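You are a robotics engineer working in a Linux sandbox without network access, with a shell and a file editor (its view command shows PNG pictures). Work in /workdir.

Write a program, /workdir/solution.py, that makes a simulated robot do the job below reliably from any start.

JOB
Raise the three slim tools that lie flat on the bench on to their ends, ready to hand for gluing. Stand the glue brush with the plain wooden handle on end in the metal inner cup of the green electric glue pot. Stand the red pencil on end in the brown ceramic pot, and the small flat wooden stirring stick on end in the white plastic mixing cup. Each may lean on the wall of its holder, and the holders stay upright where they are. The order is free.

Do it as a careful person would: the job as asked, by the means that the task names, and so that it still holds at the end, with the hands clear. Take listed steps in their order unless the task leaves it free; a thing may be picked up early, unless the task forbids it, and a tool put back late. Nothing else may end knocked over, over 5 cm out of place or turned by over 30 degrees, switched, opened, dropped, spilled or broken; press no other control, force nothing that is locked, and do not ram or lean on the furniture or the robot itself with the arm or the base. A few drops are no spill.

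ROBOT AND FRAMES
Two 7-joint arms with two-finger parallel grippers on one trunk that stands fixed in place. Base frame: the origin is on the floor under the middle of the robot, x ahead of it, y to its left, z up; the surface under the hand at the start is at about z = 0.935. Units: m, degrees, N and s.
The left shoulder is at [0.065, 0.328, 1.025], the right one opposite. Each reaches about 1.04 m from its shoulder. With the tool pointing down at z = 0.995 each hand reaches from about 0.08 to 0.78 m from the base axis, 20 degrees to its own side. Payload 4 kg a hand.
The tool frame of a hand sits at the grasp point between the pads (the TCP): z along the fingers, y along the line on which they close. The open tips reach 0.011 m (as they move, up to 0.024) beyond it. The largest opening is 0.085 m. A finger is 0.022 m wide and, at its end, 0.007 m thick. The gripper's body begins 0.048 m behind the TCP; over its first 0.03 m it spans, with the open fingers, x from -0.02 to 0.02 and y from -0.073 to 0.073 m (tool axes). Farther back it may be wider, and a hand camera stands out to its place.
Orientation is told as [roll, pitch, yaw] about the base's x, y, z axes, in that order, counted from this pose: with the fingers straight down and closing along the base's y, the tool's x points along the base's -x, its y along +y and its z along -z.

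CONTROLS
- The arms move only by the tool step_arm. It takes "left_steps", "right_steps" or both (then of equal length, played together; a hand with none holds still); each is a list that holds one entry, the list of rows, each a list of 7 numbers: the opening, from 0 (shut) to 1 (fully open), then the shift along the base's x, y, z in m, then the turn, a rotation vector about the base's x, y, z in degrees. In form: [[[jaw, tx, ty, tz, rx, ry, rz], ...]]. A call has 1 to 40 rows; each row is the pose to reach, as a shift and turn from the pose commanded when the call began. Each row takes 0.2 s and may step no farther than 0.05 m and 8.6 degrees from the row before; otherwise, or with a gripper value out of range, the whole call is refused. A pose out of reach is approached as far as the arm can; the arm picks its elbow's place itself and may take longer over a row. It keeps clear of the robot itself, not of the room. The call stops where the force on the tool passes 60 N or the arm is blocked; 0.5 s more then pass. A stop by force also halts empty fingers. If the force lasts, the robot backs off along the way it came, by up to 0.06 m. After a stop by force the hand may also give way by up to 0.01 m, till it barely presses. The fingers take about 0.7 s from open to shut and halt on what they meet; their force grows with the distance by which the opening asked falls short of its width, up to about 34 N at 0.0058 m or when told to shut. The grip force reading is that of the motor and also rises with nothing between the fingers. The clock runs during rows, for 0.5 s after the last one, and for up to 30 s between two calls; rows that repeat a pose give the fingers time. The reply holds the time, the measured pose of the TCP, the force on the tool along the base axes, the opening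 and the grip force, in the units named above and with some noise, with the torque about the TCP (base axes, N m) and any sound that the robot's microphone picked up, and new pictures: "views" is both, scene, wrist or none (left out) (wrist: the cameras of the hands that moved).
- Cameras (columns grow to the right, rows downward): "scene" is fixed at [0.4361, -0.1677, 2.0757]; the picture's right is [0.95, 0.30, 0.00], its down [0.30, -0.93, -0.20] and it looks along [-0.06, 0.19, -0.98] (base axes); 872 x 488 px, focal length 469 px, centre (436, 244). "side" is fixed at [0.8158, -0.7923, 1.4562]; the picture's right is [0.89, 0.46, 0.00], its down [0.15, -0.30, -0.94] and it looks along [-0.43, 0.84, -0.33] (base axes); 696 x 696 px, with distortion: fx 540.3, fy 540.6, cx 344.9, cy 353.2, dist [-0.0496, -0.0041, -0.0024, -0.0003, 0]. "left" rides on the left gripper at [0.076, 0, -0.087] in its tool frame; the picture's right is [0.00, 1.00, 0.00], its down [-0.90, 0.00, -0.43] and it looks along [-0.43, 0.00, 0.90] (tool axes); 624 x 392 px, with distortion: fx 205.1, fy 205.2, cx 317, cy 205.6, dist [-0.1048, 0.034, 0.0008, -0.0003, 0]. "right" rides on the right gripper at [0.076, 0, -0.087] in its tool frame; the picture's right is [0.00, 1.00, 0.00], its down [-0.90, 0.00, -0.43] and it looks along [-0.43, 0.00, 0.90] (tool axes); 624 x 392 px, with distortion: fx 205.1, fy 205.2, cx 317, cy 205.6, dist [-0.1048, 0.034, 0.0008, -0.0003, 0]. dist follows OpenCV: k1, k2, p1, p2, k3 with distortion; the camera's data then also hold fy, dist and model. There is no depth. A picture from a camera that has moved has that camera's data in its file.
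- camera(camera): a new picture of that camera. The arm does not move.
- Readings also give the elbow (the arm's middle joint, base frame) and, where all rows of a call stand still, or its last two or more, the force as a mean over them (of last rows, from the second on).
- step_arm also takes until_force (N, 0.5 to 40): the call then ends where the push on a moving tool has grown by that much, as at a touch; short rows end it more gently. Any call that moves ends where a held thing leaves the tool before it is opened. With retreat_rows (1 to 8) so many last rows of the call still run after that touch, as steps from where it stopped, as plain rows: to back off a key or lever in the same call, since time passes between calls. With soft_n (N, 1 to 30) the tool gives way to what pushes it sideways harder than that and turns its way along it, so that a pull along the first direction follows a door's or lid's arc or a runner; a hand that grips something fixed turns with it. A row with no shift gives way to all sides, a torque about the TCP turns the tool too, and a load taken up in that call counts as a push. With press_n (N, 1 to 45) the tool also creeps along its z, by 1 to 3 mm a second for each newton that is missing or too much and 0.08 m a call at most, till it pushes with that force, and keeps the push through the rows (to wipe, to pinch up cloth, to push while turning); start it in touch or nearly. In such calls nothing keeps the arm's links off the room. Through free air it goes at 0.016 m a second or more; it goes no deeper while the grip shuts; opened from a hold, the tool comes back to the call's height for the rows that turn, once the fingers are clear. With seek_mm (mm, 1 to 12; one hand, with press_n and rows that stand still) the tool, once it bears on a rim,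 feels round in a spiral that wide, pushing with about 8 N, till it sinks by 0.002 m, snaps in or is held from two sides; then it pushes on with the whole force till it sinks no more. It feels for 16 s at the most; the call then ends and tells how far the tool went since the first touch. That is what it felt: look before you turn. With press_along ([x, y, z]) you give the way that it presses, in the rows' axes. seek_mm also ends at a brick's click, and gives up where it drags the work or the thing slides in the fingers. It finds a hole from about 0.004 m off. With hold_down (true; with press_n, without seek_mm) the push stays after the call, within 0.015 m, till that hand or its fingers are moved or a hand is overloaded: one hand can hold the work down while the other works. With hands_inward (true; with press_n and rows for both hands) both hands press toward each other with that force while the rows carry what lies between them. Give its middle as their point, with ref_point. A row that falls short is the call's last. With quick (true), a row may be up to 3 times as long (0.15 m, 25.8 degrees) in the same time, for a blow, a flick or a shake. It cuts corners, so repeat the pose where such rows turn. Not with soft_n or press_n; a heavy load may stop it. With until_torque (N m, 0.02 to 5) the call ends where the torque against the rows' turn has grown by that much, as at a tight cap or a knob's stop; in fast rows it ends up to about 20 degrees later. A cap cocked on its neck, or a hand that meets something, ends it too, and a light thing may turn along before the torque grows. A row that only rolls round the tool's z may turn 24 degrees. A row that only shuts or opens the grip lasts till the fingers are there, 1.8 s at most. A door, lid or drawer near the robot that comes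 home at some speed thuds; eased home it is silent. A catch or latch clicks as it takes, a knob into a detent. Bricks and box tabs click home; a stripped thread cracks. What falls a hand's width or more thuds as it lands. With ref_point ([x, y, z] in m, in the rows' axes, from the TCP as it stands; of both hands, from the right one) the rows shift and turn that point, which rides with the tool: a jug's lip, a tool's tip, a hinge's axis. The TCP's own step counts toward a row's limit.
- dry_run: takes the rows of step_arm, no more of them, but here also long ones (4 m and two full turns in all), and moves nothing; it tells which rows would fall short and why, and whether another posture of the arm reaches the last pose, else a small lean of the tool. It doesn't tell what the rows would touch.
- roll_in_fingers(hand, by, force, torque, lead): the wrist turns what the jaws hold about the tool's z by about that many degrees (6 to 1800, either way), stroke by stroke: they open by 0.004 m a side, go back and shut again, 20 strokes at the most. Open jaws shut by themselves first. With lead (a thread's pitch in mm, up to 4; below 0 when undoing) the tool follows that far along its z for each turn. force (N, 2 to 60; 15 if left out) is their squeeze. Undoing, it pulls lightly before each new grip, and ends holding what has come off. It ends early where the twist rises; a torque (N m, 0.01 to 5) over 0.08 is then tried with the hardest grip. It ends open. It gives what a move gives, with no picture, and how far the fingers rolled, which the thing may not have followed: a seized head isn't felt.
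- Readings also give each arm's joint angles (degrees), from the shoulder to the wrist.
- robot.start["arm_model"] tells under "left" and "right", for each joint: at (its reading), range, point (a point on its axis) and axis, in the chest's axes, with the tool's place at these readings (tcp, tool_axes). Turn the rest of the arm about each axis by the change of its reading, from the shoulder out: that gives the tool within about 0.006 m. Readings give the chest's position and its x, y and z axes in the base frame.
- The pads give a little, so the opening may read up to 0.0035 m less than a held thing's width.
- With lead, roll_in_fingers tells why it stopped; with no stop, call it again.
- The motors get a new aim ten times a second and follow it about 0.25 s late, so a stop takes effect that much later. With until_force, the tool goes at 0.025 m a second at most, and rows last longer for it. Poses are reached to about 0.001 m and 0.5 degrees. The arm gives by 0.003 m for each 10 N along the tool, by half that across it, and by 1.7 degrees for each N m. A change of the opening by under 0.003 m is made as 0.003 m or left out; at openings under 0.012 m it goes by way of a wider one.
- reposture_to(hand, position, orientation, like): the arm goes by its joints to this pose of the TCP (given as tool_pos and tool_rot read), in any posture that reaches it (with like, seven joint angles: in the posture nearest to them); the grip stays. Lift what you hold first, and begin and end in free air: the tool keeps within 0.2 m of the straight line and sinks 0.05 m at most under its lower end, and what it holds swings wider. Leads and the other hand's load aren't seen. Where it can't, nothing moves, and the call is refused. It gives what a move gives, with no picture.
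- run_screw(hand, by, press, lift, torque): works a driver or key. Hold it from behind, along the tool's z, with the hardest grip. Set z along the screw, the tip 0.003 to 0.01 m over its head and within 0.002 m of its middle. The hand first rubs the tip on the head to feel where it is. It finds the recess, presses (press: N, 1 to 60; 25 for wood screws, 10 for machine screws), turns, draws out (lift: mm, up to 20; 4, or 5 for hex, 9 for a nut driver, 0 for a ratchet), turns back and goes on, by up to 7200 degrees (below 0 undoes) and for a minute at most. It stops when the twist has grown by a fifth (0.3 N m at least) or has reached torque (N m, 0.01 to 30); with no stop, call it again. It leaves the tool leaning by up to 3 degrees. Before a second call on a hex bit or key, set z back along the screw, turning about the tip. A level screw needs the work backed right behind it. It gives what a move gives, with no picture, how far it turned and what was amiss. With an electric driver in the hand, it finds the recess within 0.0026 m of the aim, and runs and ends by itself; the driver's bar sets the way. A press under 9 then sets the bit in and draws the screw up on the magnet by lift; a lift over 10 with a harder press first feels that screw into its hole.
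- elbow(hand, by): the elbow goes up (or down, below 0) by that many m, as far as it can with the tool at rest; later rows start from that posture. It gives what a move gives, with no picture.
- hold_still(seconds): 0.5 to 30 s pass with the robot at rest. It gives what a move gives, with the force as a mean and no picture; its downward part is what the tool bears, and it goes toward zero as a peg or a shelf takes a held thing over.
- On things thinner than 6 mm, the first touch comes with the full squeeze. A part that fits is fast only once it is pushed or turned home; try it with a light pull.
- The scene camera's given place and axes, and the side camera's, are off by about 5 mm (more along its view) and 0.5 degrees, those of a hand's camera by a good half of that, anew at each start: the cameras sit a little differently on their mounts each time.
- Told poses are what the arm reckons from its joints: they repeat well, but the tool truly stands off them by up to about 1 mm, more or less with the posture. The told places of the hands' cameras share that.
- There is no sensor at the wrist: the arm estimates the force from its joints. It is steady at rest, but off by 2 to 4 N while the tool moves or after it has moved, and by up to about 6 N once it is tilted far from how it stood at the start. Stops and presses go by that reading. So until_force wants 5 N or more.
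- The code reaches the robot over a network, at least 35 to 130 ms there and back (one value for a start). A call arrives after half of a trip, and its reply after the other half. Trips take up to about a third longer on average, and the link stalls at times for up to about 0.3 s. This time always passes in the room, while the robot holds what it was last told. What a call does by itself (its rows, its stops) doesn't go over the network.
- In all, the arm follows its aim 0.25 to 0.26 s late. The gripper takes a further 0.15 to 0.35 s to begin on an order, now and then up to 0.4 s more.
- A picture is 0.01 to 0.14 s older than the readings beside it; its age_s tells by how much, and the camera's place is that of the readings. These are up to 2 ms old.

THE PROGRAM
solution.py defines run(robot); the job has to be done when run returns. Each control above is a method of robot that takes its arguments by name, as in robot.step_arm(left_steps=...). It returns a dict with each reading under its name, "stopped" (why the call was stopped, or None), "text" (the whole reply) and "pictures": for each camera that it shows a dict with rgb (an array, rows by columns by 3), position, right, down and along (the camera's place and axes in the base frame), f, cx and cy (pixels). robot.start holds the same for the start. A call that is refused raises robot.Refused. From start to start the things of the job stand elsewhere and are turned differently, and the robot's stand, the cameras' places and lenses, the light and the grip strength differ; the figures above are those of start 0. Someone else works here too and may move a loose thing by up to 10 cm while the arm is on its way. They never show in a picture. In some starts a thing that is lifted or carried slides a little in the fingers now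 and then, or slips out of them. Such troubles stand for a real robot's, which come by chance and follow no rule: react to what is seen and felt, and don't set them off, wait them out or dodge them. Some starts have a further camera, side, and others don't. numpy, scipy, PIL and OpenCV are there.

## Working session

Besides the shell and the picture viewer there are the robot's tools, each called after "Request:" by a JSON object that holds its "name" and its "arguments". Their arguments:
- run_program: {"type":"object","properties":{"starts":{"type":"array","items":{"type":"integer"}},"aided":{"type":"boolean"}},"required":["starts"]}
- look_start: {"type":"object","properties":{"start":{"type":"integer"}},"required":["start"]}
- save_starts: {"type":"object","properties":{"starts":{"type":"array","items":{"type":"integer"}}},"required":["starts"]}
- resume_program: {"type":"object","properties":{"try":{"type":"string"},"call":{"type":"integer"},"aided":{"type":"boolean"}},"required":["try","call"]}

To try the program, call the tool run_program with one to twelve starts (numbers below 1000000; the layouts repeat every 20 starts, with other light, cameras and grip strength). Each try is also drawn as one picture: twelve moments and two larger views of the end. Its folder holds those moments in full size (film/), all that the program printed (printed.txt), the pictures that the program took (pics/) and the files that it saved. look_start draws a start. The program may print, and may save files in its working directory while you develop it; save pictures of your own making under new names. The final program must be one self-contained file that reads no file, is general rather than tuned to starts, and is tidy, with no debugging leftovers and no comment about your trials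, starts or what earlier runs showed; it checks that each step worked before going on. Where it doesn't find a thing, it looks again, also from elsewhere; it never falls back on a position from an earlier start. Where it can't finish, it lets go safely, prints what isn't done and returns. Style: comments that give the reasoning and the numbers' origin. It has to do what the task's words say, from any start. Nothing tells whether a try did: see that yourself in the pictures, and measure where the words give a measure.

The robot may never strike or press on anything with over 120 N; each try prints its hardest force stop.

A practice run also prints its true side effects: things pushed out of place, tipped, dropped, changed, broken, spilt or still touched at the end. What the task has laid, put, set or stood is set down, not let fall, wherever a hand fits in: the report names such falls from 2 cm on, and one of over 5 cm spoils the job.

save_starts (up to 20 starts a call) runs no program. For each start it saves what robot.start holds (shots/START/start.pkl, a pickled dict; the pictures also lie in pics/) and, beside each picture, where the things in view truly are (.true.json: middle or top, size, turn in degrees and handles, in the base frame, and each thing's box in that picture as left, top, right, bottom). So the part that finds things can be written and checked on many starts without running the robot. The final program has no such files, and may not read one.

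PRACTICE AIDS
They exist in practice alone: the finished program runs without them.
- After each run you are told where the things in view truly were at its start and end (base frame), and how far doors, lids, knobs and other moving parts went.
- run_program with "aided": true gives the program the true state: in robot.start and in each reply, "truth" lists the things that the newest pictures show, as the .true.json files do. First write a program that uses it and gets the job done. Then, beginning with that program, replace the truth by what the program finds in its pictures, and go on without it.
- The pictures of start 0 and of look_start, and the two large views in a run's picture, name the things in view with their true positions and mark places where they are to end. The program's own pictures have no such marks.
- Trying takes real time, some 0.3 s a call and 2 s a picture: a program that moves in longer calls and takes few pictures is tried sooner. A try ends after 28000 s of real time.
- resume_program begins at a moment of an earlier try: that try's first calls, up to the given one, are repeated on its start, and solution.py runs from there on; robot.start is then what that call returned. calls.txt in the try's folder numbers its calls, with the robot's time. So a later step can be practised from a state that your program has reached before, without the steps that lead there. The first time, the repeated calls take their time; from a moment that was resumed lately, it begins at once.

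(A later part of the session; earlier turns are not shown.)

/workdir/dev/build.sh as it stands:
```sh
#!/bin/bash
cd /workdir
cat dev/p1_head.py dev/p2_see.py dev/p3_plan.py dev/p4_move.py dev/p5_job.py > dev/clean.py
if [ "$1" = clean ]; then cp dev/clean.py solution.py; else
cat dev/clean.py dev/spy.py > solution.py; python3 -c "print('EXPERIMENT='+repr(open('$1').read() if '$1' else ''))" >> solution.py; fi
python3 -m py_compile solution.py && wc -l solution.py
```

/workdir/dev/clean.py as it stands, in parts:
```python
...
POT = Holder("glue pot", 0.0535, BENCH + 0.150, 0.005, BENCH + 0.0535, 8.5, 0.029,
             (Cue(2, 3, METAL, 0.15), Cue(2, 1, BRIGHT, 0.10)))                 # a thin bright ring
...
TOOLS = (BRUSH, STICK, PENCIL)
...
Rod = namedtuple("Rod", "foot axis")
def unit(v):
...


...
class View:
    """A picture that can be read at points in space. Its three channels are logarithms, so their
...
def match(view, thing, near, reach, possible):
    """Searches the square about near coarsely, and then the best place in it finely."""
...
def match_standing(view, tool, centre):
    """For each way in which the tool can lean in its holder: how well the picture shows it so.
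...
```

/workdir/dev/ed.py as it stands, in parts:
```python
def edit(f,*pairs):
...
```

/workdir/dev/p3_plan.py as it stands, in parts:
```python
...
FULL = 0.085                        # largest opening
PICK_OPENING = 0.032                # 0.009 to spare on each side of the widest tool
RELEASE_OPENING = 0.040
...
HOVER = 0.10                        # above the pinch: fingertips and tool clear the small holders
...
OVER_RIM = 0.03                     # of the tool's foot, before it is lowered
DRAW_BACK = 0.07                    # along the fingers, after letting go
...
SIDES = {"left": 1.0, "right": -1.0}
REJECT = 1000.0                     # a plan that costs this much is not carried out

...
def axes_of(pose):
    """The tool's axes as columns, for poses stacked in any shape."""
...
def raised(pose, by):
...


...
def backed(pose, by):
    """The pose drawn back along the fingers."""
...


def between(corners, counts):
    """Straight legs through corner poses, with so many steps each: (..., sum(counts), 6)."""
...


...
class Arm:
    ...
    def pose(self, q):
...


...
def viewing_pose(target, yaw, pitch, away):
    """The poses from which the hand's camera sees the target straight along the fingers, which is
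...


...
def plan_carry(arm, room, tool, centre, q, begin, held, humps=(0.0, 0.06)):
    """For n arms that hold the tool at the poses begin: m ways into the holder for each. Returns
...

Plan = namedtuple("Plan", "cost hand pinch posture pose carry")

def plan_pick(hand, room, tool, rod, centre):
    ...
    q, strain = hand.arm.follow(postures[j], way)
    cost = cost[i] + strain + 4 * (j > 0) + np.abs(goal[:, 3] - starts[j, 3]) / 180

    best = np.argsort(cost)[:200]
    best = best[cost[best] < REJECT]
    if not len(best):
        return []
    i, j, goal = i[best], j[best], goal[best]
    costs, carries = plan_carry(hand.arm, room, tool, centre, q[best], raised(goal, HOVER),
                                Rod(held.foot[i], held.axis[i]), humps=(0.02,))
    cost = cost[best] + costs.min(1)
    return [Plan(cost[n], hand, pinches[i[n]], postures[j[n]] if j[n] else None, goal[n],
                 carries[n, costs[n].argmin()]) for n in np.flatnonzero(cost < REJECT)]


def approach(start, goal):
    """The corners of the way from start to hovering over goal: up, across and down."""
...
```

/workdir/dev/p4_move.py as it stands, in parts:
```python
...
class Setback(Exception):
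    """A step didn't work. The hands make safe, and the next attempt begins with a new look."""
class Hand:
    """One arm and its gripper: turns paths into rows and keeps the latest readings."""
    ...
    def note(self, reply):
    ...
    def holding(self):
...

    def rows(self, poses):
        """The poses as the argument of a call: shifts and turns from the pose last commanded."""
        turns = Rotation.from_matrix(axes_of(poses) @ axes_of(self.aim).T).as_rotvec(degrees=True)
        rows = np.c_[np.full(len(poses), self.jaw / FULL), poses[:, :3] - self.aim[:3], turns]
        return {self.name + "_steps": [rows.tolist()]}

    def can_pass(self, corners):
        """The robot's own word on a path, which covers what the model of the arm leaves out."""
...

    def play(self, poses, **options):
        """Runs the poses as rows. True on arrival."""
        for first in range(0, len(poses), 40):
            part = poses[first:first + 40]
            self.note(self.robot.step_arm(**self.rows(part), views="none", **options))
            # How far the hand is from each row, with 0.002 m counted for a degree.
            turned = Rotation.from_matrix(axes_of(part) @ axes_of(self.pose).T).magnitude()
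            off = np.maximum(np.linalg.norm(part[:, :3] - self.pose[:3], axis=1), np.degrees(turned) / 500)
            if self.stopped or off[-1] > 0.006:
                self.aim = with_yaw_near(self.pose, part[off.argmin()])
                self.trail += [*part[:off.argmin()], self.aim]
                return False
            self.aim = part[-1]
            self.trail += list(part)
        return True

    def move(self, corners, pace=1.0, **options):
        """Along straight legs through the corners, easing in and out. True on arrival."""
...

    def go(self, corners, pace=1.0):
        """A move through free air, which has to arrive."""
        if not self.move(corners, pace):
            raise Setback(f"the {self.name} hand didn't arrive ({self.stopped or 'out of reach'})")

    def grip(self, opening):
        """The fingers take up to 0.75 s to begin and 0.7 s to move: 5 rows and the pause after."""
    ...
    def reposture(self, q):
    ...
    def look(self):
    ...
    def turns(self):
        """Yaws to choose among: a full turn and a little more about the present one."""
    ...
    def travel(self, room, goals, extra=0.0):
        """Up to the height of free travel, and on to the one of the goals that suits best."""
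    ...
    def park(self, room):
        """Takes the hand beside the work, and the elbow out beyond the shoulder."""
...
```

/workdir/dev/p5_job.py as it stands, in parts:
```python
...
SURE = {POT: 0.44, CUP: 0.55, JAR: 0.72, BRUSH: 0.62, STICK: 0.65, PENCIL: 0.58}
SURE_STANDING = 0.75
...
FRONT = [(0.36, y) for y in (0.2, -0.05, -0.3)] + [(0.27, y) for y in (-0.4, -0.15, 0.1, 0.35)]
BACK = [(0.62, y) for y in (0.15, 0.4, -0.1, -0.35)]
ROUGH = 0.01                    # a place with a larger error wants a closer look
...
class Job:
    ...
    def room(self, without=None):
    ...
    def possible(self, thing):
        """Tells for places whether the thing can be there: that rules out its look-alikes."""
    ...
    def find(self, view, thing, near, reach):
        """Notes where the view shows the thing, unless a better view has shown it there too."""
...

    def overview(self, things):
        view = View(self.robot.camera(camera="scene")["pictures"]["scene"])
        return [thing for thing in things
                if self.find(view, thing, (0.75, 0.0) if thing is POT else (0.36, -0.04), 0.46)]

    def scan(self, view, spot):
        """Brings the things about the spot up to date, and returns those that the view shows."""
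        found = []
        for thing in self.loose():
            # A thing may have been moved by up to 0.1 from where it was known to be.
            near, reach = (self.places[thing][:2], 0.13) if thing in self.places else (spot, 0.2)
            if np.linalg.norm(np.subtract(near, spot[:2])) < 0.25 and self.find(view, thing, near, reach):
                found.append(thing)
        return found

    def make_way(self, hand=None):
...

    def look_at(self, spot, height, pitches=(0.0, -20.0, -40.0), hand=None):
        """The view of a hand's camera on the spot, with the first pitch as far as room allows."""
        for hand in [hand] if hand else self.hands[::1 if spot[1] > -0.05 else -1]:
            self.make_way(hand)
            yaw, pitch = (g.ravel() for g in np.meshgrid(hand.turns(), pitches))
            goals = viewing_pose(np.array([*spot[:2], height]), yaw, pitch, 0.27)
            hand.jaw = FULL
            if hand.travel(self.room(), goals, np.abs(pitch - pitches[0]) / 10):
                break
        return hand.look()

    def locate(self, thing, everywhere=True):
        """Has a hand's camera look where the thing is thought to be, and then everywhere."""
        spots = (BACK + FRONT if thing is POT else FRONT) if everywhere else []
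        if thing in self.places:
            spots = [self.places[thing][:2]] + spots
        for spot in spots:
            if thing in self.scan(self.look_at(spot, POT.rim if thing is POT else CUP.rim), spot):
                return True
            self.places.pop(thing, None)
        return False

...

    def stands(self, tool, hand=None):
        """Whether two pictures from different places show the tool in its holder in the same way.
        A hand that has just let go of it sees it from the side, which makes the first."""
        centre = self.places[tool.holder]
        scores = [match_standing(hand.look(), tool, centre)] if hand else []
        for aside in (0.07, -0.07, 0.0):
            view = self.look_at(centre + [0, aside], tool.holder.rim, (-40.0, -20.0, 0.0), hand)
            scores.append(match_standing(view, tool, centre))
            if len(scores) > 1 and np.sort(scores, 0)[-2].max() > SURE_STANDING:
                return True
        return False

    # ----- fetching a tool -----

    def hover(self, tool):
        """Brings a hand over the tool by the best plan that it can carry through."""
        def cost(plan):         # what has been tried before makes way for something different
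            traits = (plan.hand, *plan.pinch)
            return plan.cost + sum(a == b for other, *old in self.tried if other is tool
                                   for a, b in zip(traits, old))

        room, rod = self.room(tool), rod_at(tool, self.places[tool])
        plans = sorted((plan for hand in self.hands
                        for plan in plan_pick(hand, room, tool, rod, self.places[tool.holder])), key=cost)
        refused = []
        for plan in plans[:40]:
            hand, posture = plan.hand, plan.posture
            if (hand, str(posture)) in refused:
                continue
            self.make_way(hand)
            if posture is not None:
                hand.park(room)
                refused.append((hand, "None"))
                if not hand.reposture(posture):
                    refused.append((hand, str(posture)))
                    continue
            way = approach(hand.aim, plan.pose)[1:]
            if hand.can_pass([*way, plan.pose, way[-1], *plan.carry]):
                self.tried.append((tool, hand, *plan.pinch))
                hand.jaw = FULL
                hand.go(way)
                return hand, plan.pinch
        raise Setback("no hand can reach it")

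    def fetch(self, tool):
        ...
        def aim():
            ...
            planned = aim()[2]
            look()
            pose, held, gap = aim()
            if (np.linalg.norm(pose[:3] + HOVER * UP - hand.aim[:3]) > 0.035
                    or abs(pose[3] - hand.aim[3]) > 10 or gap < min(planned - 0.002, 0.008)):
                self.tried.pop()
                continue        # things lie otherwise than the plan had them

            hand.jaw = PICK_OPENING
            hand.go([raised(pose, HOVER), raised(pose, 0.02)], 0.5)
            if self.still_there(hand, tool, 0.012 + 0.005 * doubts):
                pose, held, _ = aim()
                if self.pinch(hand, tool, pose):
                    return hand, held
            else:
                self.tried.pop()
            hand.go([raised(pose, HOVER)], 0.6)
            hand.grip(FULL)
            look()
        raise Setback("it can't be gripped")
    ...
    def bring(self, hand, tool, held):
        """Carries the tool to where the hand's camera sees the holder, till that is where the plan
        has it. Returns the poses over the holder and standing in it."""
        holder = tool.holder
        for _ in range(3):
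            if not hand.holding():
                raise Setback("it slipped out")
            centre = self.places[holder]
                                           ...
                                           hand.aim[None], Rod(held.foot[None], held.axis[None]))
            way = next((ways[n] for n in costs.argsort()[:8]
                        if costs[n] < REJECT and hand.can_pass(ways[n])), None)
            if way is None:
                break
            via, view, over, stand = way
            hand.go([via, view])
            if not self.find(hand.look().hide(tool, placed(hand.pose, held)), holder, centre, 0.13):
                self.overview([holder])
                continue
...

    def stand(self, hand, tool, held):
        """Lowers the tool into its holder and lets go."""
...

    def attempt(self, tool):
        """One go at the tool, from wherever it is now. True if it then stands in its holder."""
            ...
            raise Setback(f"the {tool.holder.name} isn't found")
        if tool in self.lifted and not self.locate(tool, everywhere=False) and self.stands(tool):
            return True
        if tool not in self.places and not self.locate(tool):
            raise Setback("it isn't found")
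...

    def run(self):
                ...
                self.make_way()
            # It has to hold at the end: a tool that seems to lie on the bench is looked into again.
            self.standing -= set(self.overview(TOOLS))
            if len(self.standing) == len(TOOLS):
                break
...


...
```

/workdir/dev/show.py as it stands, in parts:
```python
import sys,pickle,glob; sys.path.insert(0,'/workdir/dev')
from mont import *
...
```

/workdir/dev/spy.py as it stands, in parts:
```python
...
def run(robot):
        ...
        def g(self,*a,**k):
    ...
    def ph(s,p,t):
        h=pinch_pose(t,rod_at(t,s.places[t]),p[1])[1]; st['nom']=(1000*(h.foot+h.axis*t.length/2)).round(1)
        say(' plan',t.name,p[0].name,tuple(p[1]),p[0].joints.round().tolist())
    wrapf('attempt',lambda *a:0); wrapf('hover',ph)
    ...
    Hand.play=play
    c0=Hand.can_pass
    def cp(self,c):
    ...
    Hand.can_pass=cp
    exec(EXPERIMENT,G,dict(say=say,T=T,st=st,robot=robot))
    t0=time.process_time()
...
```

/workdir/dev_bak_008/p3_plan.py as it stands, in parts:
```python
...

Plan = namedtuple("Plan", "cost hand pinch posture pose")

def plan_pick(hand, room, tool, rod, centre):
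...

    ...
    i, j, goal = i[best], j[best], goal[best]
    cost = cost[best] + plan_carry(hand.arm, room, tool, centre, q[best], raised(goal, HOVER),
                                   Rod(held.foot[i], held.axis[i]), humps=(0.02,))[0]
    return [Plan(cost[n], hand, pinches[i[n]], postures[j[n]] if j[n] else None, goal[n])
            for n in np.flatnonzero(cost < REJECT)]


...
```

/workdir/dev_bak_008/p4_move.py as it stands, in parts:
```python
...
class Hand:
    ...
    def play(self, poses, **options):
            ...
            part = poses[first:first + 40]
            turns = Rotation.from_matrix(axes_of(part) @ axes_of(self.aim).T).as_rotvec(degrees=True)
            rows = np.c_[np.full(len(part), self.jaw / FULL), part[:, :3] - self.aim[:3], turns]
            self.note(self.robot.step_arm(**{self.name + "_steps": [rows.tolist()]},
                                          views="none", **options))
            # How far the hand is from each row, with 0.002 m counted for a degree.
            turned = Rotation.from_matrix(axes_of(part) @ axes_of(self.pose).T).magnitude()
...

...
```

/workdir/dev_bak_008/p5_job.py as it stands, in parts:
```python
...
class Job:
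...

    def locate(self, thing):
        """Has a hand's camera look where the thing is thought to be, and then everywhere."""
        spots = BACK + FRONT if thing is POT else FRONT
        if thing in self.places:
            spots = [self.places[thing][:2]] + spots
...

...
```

View /workdir/start0/pics/000_scene.png

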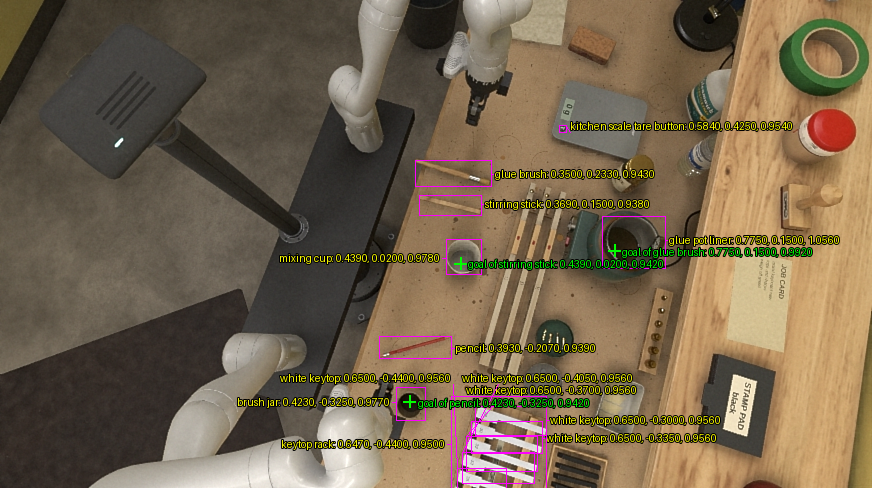

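```bash
cd /workdir; cp -r dev dev_bak_012; cat > /tmp/e1.py <<'E'
import sys; sys.path.insert(0,'/workdir/dev')
from ed import *
# --- moving: no dry run
between('dev/p4_move.py','    def rows(self, poses):','    def play(self','')
edit('dev/p4_move.py',
('''            self.note(self.robot.step_arm(**self.rows(part), views="none", **options))
''','''            turns = Rotation.from_matrix(axes_of(part) @ axes_of(self.aim).T).as_rotvec(degrees=True)
            rows = np.c_[np.full(len(part), self.jaw / FULL), part[:, :3] - self.aim[:3], turns]
            steps = {self.name + "_steps": [rows.tolist()]}
            self.note(self.robot.step_arm(**steps, views="none", **options))
'''))
edit('dev/p3_plan.py',
('Plan = namedtuple("Plan", "cost hand pinch posture pose carry")','Plan = namedtuple("Plan", "cost hand pinch posture pose")'),
('''    costs, carries = plan_carry(hand.arm, room, tool, centre, q[best], raised(goal, HOVER),
                                Rod(held.foot[i], held.axis[i]), humps=(0.02,))
    cost = cost[best] + costs.min(1)
    return [Plan(cost[n], hand, pinches[i[n]], postures[j[n]] if j[n] else None, goal[n],
                 carries[n, costs[n].argmin()]) for n in np.flatnonzero(cost < REJECT)]
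''','''    cost = cost[best] + plan_carry(hand.arm, room, tool, centre, q[best], raised(goal, HOVER),
                                   Rod(held.foot[i], held.axis[i]), humps=(0.02,))[0].min(1)
    return [Plan(cost[n], hand, pinches[i[n]], postures[j[n]] if j[n] else None, goal[n])
            for n in np.flatnonzero(cost < REJECT)]
'''),
('REJECT = 1000.0                     # a plan that costs this much is not carried out','REJECT = 100.0                      # a plan that costs this much is not carried out'))
f='dev/p5_job.py'
between(f,'    def overview(self, things):','    def scan(','''    def scene(self):
        return View(self.robot.camera(camera="scene")["pictures"]["scene"])

    def overview(self, things):
        view = self.scene()
        return [thing for thing in things
                if self.find(view, thing, (0.75, 0.0) if thing is POT else (0.36, -0.04), 0.46)]

''')
between(f,'    def look_at(','    def locate(','''    def look_at(self, spot, height, hand=None, unlike=()):
        """The view of a hand's camera on the spot: from above as far as room allows, but along a
        line of sight some 45 degrees off those of the views in unlike."""
        target = np.array([*spot[:2], height])
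        for hand in [hand] if hand else self.hands[::1 if spot[1] > -0.05 else -1]:
            self.make_way(hand)
            yaw, pitch = (g.ravel() for g in np.meshgrid(hand.turns(), (0.0, -20.0, -40.0, 20.0)))
            goals = viewing_pose(target, yaw, pitch, 0.27)
            extra = np.abs(pitch + 40 * bool(unlike)) / 10
            for view in unlike:
                alike = axes_of(goals)[..., 2] @ unit(target - view.position)
                extra += 50 * np.maximum(0, alike - np.cos(np.radians(45)))
            hand.jaw = FULL
            if hand.travel(self.room(), goals, extra):
                break
        return hand.look()

''')
between(f,'    def stands(','    # ----- fetching','''    def stands(self, tool, hand=None):
        """Whether two pictures from different sides show the tool in its holder in the same way.
        A hand that has just let go of it is well placed for the first."""
        centre, views, scores = self.places[tool.holder], [], []
        for count in range(4):
            views.append(hand.look() if hand and not count else
                         self.look_at(centre, tool.holder.rim, hand, views))
            scores.append(match_standing(views[-1], tool, centre))
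            if count and np.sort(scores, 0)[-2].max() > SURE_STANDING:
                self.places.pop(tool, None)     # from above it may have passed for a lying one
                return True
        return False

''')
between(f,'        refused = []\n','        raise Setback("no hand can reach it")','''        refused = []
        for plan in plans:
            hand, posture = plan.hand, plan.posture
            if (hand, str(posture)) in refused:
                continue
            self.make_way(hand)
            if posture is not None:
                hand.park(room)
                refused += [(hand, str(None)), (hand, str(posture))]
                if not hand.reposture(posture):
                    continue
            self.tried.append((tool, hand, *plan.pinch))
            hand.jaw = FULL
            hand.go(approach(hand.aim, plan.pose)[1:])
            return hand, plan.pinch
''')
edit(f,('''            hand.jaw = PICK_OPENING
            hand.go([raised(pose, HOVER), raised(pose, 0.02)], 0.5)
''','''            hand.jaw = PICK_OPENING
            hand.go([raised(pose, HOVER)])
            hand.go([raised(pose, 0.02)], 0.5, until_force=8)
'''),
('''            way = next((ways[n] for n in costs.argsort()[:8]
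                        if costs[n] < REJECT and hand.can_pass(ways[n])), None)
            if way is None:
                break
            via, view, over, stand = way
''','''            if costs.min() >= REJECT:
                break
            via, view, over, stand = ways[costs.argmin()]
'''),
('''        if tool in self.lifted and not self.locate(tool, everywhere=False) and self.stands(tool):
            return True
''','''        if tool in self.lifted and self.stands(tool):
            return True
'''),
('''    def locate(self, thing, everywhere=True):
        """Has a hand's camera look where the thing is thought to be, and then everywhere."""
        spots = (BACK + FRONT if thing is POT else FRONT) if everywhere else []
''','''    def locate(self, thing):
        """Has a hand's camera look where the thing is thought to be, and then everywhere."""
        spots = BACK + FRONT if thing is POT else FRONT
'''))
between(f,'    def stand(self, hand','    def attempt(','''    def glimpse(self, holder):
        """The holder's place as the scene camera has it; nan where an arm hides it. That camera is
        off by up to 0.02, but by the same each time, so it tells well whether a thing has moved."""
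        score, place = match(self.scene(), holder, self.places[holder], 0.13, self.possible(holder))
        return place if score > SURE[holder] else np.full(2, np.nan)

    def stand(self, hand, tool, held):
        """Lowers the tool into its holder and lets go."""
        def in_place():
            if not hand.holding():
                raise Setback("it slipped out")
            now = self.glimpse(holder)
            if np.linalg.norm(now - before) > 0.008 or np.linalg.norm(now - self.places[holder]) > 0.035:
                self.places[holder], self.errors[holder] = now, 2 * ROUGH
                return False
            return True

        holder = tool.holder
        for _ in range(3):
            over, stand = self.bring(hand, tool, held)
            before = self.glimpse(holder)
            hand.go([over])
            if not in_place():
                continue
            hand.move([raised(over, -OVER_RIM / 2), stand], 0.12, until_force=7)
            # A tool that has slid in the fingers touches the floor early; one on the rim, 0.08 early.
            if in_place() and hand.pose[2] < stand[2] + 0.025:
                hand.grip(RELEASE_OPENING)
                hand.go([backed(hand.aim, DRAW_BACK)], 0.5)
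                return
            hand.go([over], 0.5)
        raise Setback(f"it doesn't go into the {holder.name}")

''')
edit(f,('''            self.standing -= set(self.overview(TOOLS))
''','''                self.standing -= {tool for tool in self.overview(self.standing) if not self.stands(tool)}
                self.make_way()
'''),
('''            # It has to hold at the end: a tool that seems to lie on the bench is looked into again.
''','''                # It has to hold at the end: a tool that seems to lie on the bench is looked into again.
'''))
edit('dev/p4_move.py',('''    def go(self, corners, pace=1.0):
        """A move through free air, which has to arrive."""
        if not self.move(corners, pace):''','''    def go(self, corners, pace=1.0, **options):
        """A move through free air, which has to arrive."""
        if not self.move(corners, pace, **options):'''))
between('dev/spy.py','    c0=Hand.can_pass','    exec(EXP','''    P0=G['plan_pick']
    def pp(hand,*a):
        r=P0(hand,*a); st.setdefault('pc',[]).append((hand.name,len(r),round(min([p.cost for p in r],default=-1),1))); return r
    G['plan_pick']=pp
''')
edit('dev/spy.py',("p[0].joints.round().tolist())","p[0].joints.round().tolist(),st.pop('pc',''))"))
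E
python3 /tmp/e1.py; grep -n "REJECT" dev/p*.py; bash dev/build.sh; cat dev/t_plan.py
```

```text
dev/p3_plan.py:19:REJECT = 100.0                      # a plan that costs this much is not carried out
dev/p3_plan.py:144:        return q, cost + REJECT * ((spare < 2) | (miss > 0.02) | (near < OWN_GAP))
dev/p3_plan.py:288:    ok = cost < REJECT
dev/p3_plan.py:326:    best = best[cost[best] < REJECT]
dev/p3_plan.py:333:            for n in np.flatnonzero(cost < REJECT)]
dev/p4_move.py:96:        return cost.min() < REJECT and self.move([above[0], goals[cost.argmin()]])
dev/p5_job.py:257:            if costs.min() >= REJECT:
1186 solution.py
import sys,time; sys.path.insert(0,'.')
from truth import *
exec(open('dev/clean.py').read())
from multiprocessing import Pool
np.set_printoptions(precision=3,suppress=True,linewidth=170)
TN={POT:'glue pot liner',JAR:'brush jar',CUP:'mixing cup'}
class R: pass
def one(a):
    s,seed=a; r=R(); r.start=start(s); T=truth(s); J=Job(r); out=[]; rng=np.random.default_rng(seed*100+s)
    for h in J.hands:
        h.joints=h.arm.postures[2]; h.aim=h.pose=h.arm.pose(h.joints)
    for h,n in TN.items(): J.places[h]=np.array(T[n]['centre'][:2])
    for t in TOOLS: J.places[t]=np.array([*T[t.name]['centre'][:2],180. if t is BRUSH else T[t.name]['yaw']])
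    for t in TOOLS:
        while seed:
            p=J.places[t]+[*(rng.uniform(.03,.1)*heading(rng.uniform(0,360)))[:2],rng.uniform(-30,30)]
            if p[0]>J.places[POT][0]-.49 and J.room(t).gaps(along_rod(rod_at(t,p),t.length,20)).min()>.012: J.places[t]=p; break
        t0=time.time(); room=J.room(t); rod=rod_at(t,J.places[t])
        P=[sorted(plan_pick(h,room,t,rod,J.places[t.holder]),key=lambda p:p.cost)[:1] for h in J.hands]; P=sum(P,[])
        if not P: out.append(f'{s}/{seed} {t.name} NONE {J.places[t]}')
        else:
            p=min(P,key=lambda p:p.cost)
            if p.cost>12 or (t is BRUSH and not seed and s<2): out.append(f'{s}/{seed} {t.name[:6]} {[(o.hand.name[0],round(float(o.cost),1)) for o in P]} {tuple(p.pinch)} {J.places[t]} holder {J.places[t.holder]} gap {room.hand_gap(p.pose[None,None],PICK_OPENING)} t {time.time()-t0:.1f}')
        del J.places[t]; J.lifted.add(t)
    return out
if __name__=='__main__':
    with Pool(2) as P:
        for o in P.imap(one,[(s,k) for k in map(int,sys.argv[1:]) for s in range(20)]):
            for l in o: print(l,flush=True)
```

```bash
cd /workdir; sed -n '/    def run(self)/,$p' dev/p5_job.py; time python3 dev/t_plan.py 0 1 2>&1 | cut -c1-190
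```

```text
    def run(self):
        for _ in range(TRIES):
            for tool in TOOLS:
                try:
                    if tool not in self.standing and self.attempt(tool):
                        self.standing.add(tool)
                except Setback as setback:
                    print(f"Setback with the {tool.name}: {setback}.")
                    for hand in self.hands:
                        hand.make_safe()
            with contextlib.suppress(Setback):      # a hand that can't park is high and clear
                self.make_way()
                # It has to hold at the end: a tool that seems to lie on the bench is looked into again.
                self.standing -= {tool for tool in self.overview(self.standing) if not self.stands(tool)}
                self.make_way()
            if len(self.standing) == len(TOOLS):
                break
        for tool in TOOLS:
            if tool not in self.standing:
                print(f"Not done: the {tool.name} isn't seen standing in the {tool.holder.name}.")


def run(robot):
    Job(robot).run()
0/0 glue b [('l', 17.7)] (False, 15, 0.04) [  0.35    0.233 180.   ] holder [0.775 0.15 ] gap [0.047] t 1.1
1/0 glue b [('l', 24.6)] (False, 15, 0.04) [  0.3     0.233 180.   ] holder [0.725 0.15 ] gap [0.027] t 1.0
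2/0 glue b [('l', 30.8)] (False, 0, 0.04) [  0.25    0.283 180.   ] holder [0.675 0.2  ] gap [0.029] t 0.5
2/0 stirri [('l', 16.1), ('r', 22.8)] (True, 15, 0.047) [  0.224   0.119 107.   ] holder [0.353 0.192] gap [0.019] t 1.2
3/0 glue b [('l', 24.6)] (False, 15, 0.04) [  0.3     0.233 180.   ] holder [0.725 0.15 ] gap [0.051] t 1.0
3/0 stirri [('l', 64.2), ('r', 13.5)] (False, 30, 0.047) [   0.286    0.04  -104.   ] holder [0.402 0.127] gap [0.028] t 0.9
4/0 glue b [('l', 41.2)] (False, 15, 0.04) [  0.35    0.183 180.   ] holder [0.775 0.1  ] gap [0.006] t 1.1
5/0 glue b [('l', 17.5)] (False, 15, 0.04) [  0.35    0.233 180.   ] holder [0.775 0.15 ] gap [0.051] t 0.9
6/0 glue b [('l', 32.2)] (False, 15, 0.04) [  0.35    0.183 180.   ] holder [0.775 0.1  ] gap [0.038] t 1.0
7/0 glue b [('l', 23.6), ('r', 53.1)] (False, 15, 0.04) [  0.3     0.183 180.   ] holder [0.725 0.1  ] gap [0.051] t 0.8
8/0 glue b [('l', 22.7), ('r', 68.8)] (False, 0, 0.04) [  0.25    0.233 180.   ] holder [0.675 0.15 ] gap [0.05] t 0.8
9/0 glue b [('l', 32.1)] (False, 15, 0.04) [  0.35    0.183 180.   ] holder [0.775 0.1  ] gap [0.021] t 1.1
9/0 stirri [('l', 14.3), ('r', 29.7)] (False, 15, 0.06) [  0.391   0.224 172.   ] holder [0.456 0.093] gap [0.051] t 0.6
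9/0 pencil [('r', 23.7)] (True, 30, 0.046) [ 0.489 -0.308 82.   ] holder [ 0.453 -0.097] gap [0.003] t 1.2
10/0 glue b [('l', 24.6)] (False, 15, 0.04) [  0.3     0.233 180.   ] holder [0.725 0.15 ] gap [0.051] t 1.0
11/0 glue b [('l', 24.6)] (False, 15, 0.04) [  0.3     0.233 180.   ] holder [0.725 0.15 ] gap [0.051] t 0.9
12/0 glue b [('l', 17.6)] (False, 15, 0.04) [  0.35    0.233 180.   ] holder [0.775 0.15 ] gap [0.051] t 0.7
13/0 glue b [('l', 24.6)] (False, 15, 0.04) [  0.3     0.233 180.   ] holder [0.725 0.15 ] gap [0.051] t 0.7
13/0 stirri [('l', 29.9), ('r', 20.8)] (False, 30, 0.047) [   0.308   -0.01  -101.   ] holder [0.41  0.032] gap [0.046] t 0.7
13/0 pencil [('r', 13.0)] (False, 15, 0.032) [   0.299   -0.219 -171.   ] holder [ 0.435 -0.174] gap [0.051] t 0.5
14/0 glue b [('l', 24.6)] (False, 15, 0.04) [  0.3     0.233 180.   ] holder [0.725 0.15 ] gap [0.051] t 0.7
14/0 stirri [('l', 15.3)] (False, 30, 0.034) [ 0.359  0.078 88.   ] holder [0.426 0.001] gap [0.046] t 0.5
14/0 pencil [('r', 13.5)] (False, 15, 0.06) [   0.36    -0.254 -173.   ] holder [ 0.32  -0.178] gap [0.014] t 0.4
15/0 glue b [('l', 24.7)] (False, 15, 0.04) [  0.3     0.233 180.   ] holder [0.725 0.15 ] gap [0.051] t 1.1
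16/0 glue b [('l', 22.8), ('r', 68.7)] (False, 0, 0.04) [  0.25    0.233 180.   ] holder [0.675 0.15 ] gap [0.05] t 0.6
16/0 stirri [('l', 25.7), ('r', 39.5)] (False, 15, 0.06) [   0.239   -0.063 -178.   ] holder [0.363 0.014] gap [0.051] t 0.6
17/0 glue b [('l', 24.6)] (False, 15, 0.04) [  0.3     0.233 180.   ] holder [0.725 0.15 ] gap [0.051] t 0.8
18/0 glue b [('l', 32.2)] (False, 15, 0.04) [  0.35    0.183 180.   ] holder [0.775 0.1  ] gap [0.051] t 1.4
19/0 glue b [('l', 17.6)] (False, 15, 0.04) [  0.35    0.233 180.   ] holder [0.775 0.15 ] gap [0.051] t 1.1
19/0 stirri [('l', 21.8), ('r', 18.2)] (True, 15, 0.034) [  0.45  -0.08 -80.  ] holder [0.429 0.089] gap [0.009] t 0.9
0/1 glue b [('l', 29.0)] (False, 15, 0.04) [  0.383   0.228 185.788] holder [0.775 0.15 ] gap [0.038] t 1.4
1/1 glue b [('l', 31.0)] (False, 0, 0.04) [  0.239   0.307 197.088] holder [0.725 0.15 ] gap [0.022] t 0.7
2/1 glue b [('l', 33.8)] (False, 15, 0.04) [  0.215   0.262 199.43 ] holder [0.675 0.2  ] gap [0.009] t 1.1
2/1 stirri [('l', 12.0), ('r', 19.2)] (False, 15, 0.034) [  0.204   0.072 104.833] holder [0.353 0.192] gap [0.051] t 1.1
3/1 glue b [('l', 31.3)] (False, 15, 0.055) [  0.308   0.284 160.921] holder [0.725 0.15 ] gap [0.039] t 0.5
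3/1 stirri [('l', 14.2)] (True, 15, 0.034) [   0.342   -0.03  -127.786] holder [0.402 0.127] gap [0.016] t 0.5
4/1 glue b [('l', 23.1)] (False, 15, 0.04) [  0.323   0.21  195.233] holder [0.775 0.1  ] gap [0.019] t 1.1
5/1 glue b [('l', 24.0)] (False, 15, 0.04) [  0.425   0.229 155.804] holder [0.775 0.15 ] gap [0.05] t 0.9
6/1 glue b [('l', 27.8)] (False, 15, 0.055) [  0.411   0.169 158.328] holder [0.775 0.1  ] gap [0.013] t 1.1
7/1 glue b [('l', 35.6)] (False, 15, 0.07) [  0.359   0.179 160.032] holder [0.725 0.1  ] gap [0.051] t 0.9
8/1 glue b [('l', 23.0), ('r', 86.3)] (False, 0, 0.07) [  0.189   0.167 157.074] holder [0.675 0.15 ] gap [0.033] t 0.4
9/1 glue b [('l', 27.9)] (False, 15, 0.04) [  0.307   0.152 161.67 ] holder [0.775 0.1  ] gap [0.049] t 1.2
9/1 stirri [('l', 17.9), ('r', 25.0)] (False, 15, 0.047) [  0.35    0.223 174.558] holder [0.456 0.093] gap [0.051] t 0.7
9/1 pencil NONE [ 0.509 -0.234 97.615]
10/1 glue b [('l', 25.1)] (False, 15, 0.04) [  0.304   0.298 202.581] holder [0.725 0.15 ] gap [0.051] t 1.5
11/1 glue b [('l', 27.4)] (False, 15, 0.04) [  0.32    0.269 180.358] holder [0.725 0.15 ] gap [0.051] t 0.9
11/1 stirri [('l', 12.8), ('r', 14.2)] (True, 30, 0.034) [   0.27    -0.069 -125.446] holder [0.412 0.129] gap [0.011] t 1.1
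12/1 glue b [('l', 23.9)] (False, 15, 0.04) [  0.371   0.201 197.92 ] holder [0.775 0.15 ] gap [0.016] t 1.4
12/1 stirri [('l', 16.4), ('r', 12.6)] (False, 30, 0.034) [  0.369   0.006 -43.213] holder [0.4   0.127] gap [0.046] t 1.2
13/1 glue b [('l', 21.1)] (False, 15, 0.04) [  0.32    0.261 158.686] holder [0.725 0.15 ] gap [0.051] t 0.8
13/1 stirri [('l', 15.2), ('r', 16.5)] (True, 15, 0.034) [  0.238   0.008 -71.069] holder [0.41  0.032] gap [0.051] t 1.4
14/1 glue b [('l', 23.1)] (False, 15, 0.04) [  0.351   0.296 176.003] holder [0.725 0.15 ] gap [0.051] t 0.7
15/1 glue b [('l', 25.7)] (False, 15, 0.055) [  0.237   0.185 182.65 ] holder [0.725 0.15 ] gap [0.051] t 0.8
15/1 stirri [('l', 32.2), ('r', 29.1)] (False, 30, 0.034) [   0.326    0.054 -175.962] holder [0.387 0.12 ] gap [0.001] t 0.7
15/1 pencil [('r', 15.4)] (True, 30, 0.032) [ 0.304 -0.015 76.818] holder [ 0.392 -0.214] gap [0.046] t 0.6
16/1 glue b [('l', 22.9)] (False, 15, 0.04) [  0.28    0.204 207.431] holder [0.675 0.15 ] gap [0.051] t 1.5
16/1 stirri [('l', 26.7), ('r', 22.7)] (True, 30, 0.047) [   0.19    -0.078 -189.223] holder [0.363 0.014] gap [0.036] t 1.2
17/1 glue b [('l', 20.0)] (False, 15, 0.04) [  0.35    0.309 186.244] holder [0.725 0.15 ] gap [0.051] t 0.7
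18/1 glue b [('l', 33.1)] (False, 15, 0.07) [  0.419   0.149 176.264] holder [0.775 0.1  ] gap [0.021] t 1.0
18/1 pencil [('l', 48.6), ('r', 15.2)] (False, 30, 0.032) [   0.334   -0.125 -163.377] holder [ 0.463 -0.306] gap [0.046] t 0.9
19/1 glue b [('l', 24.9)] (False, 15, 0.04) [  0.339   0.137 199.141] holder [0.775 0.15 ] gap [0.051] t 1.6
19/1 stirri [('l', 17.0)] (True, 30, 0.034) [   0.452   -0.12  -108.567] holder [0.429 0.089] gap [0.009] t 0.6
real	1m0.567s
user	1m57.220s
sys	0m1.101s
```

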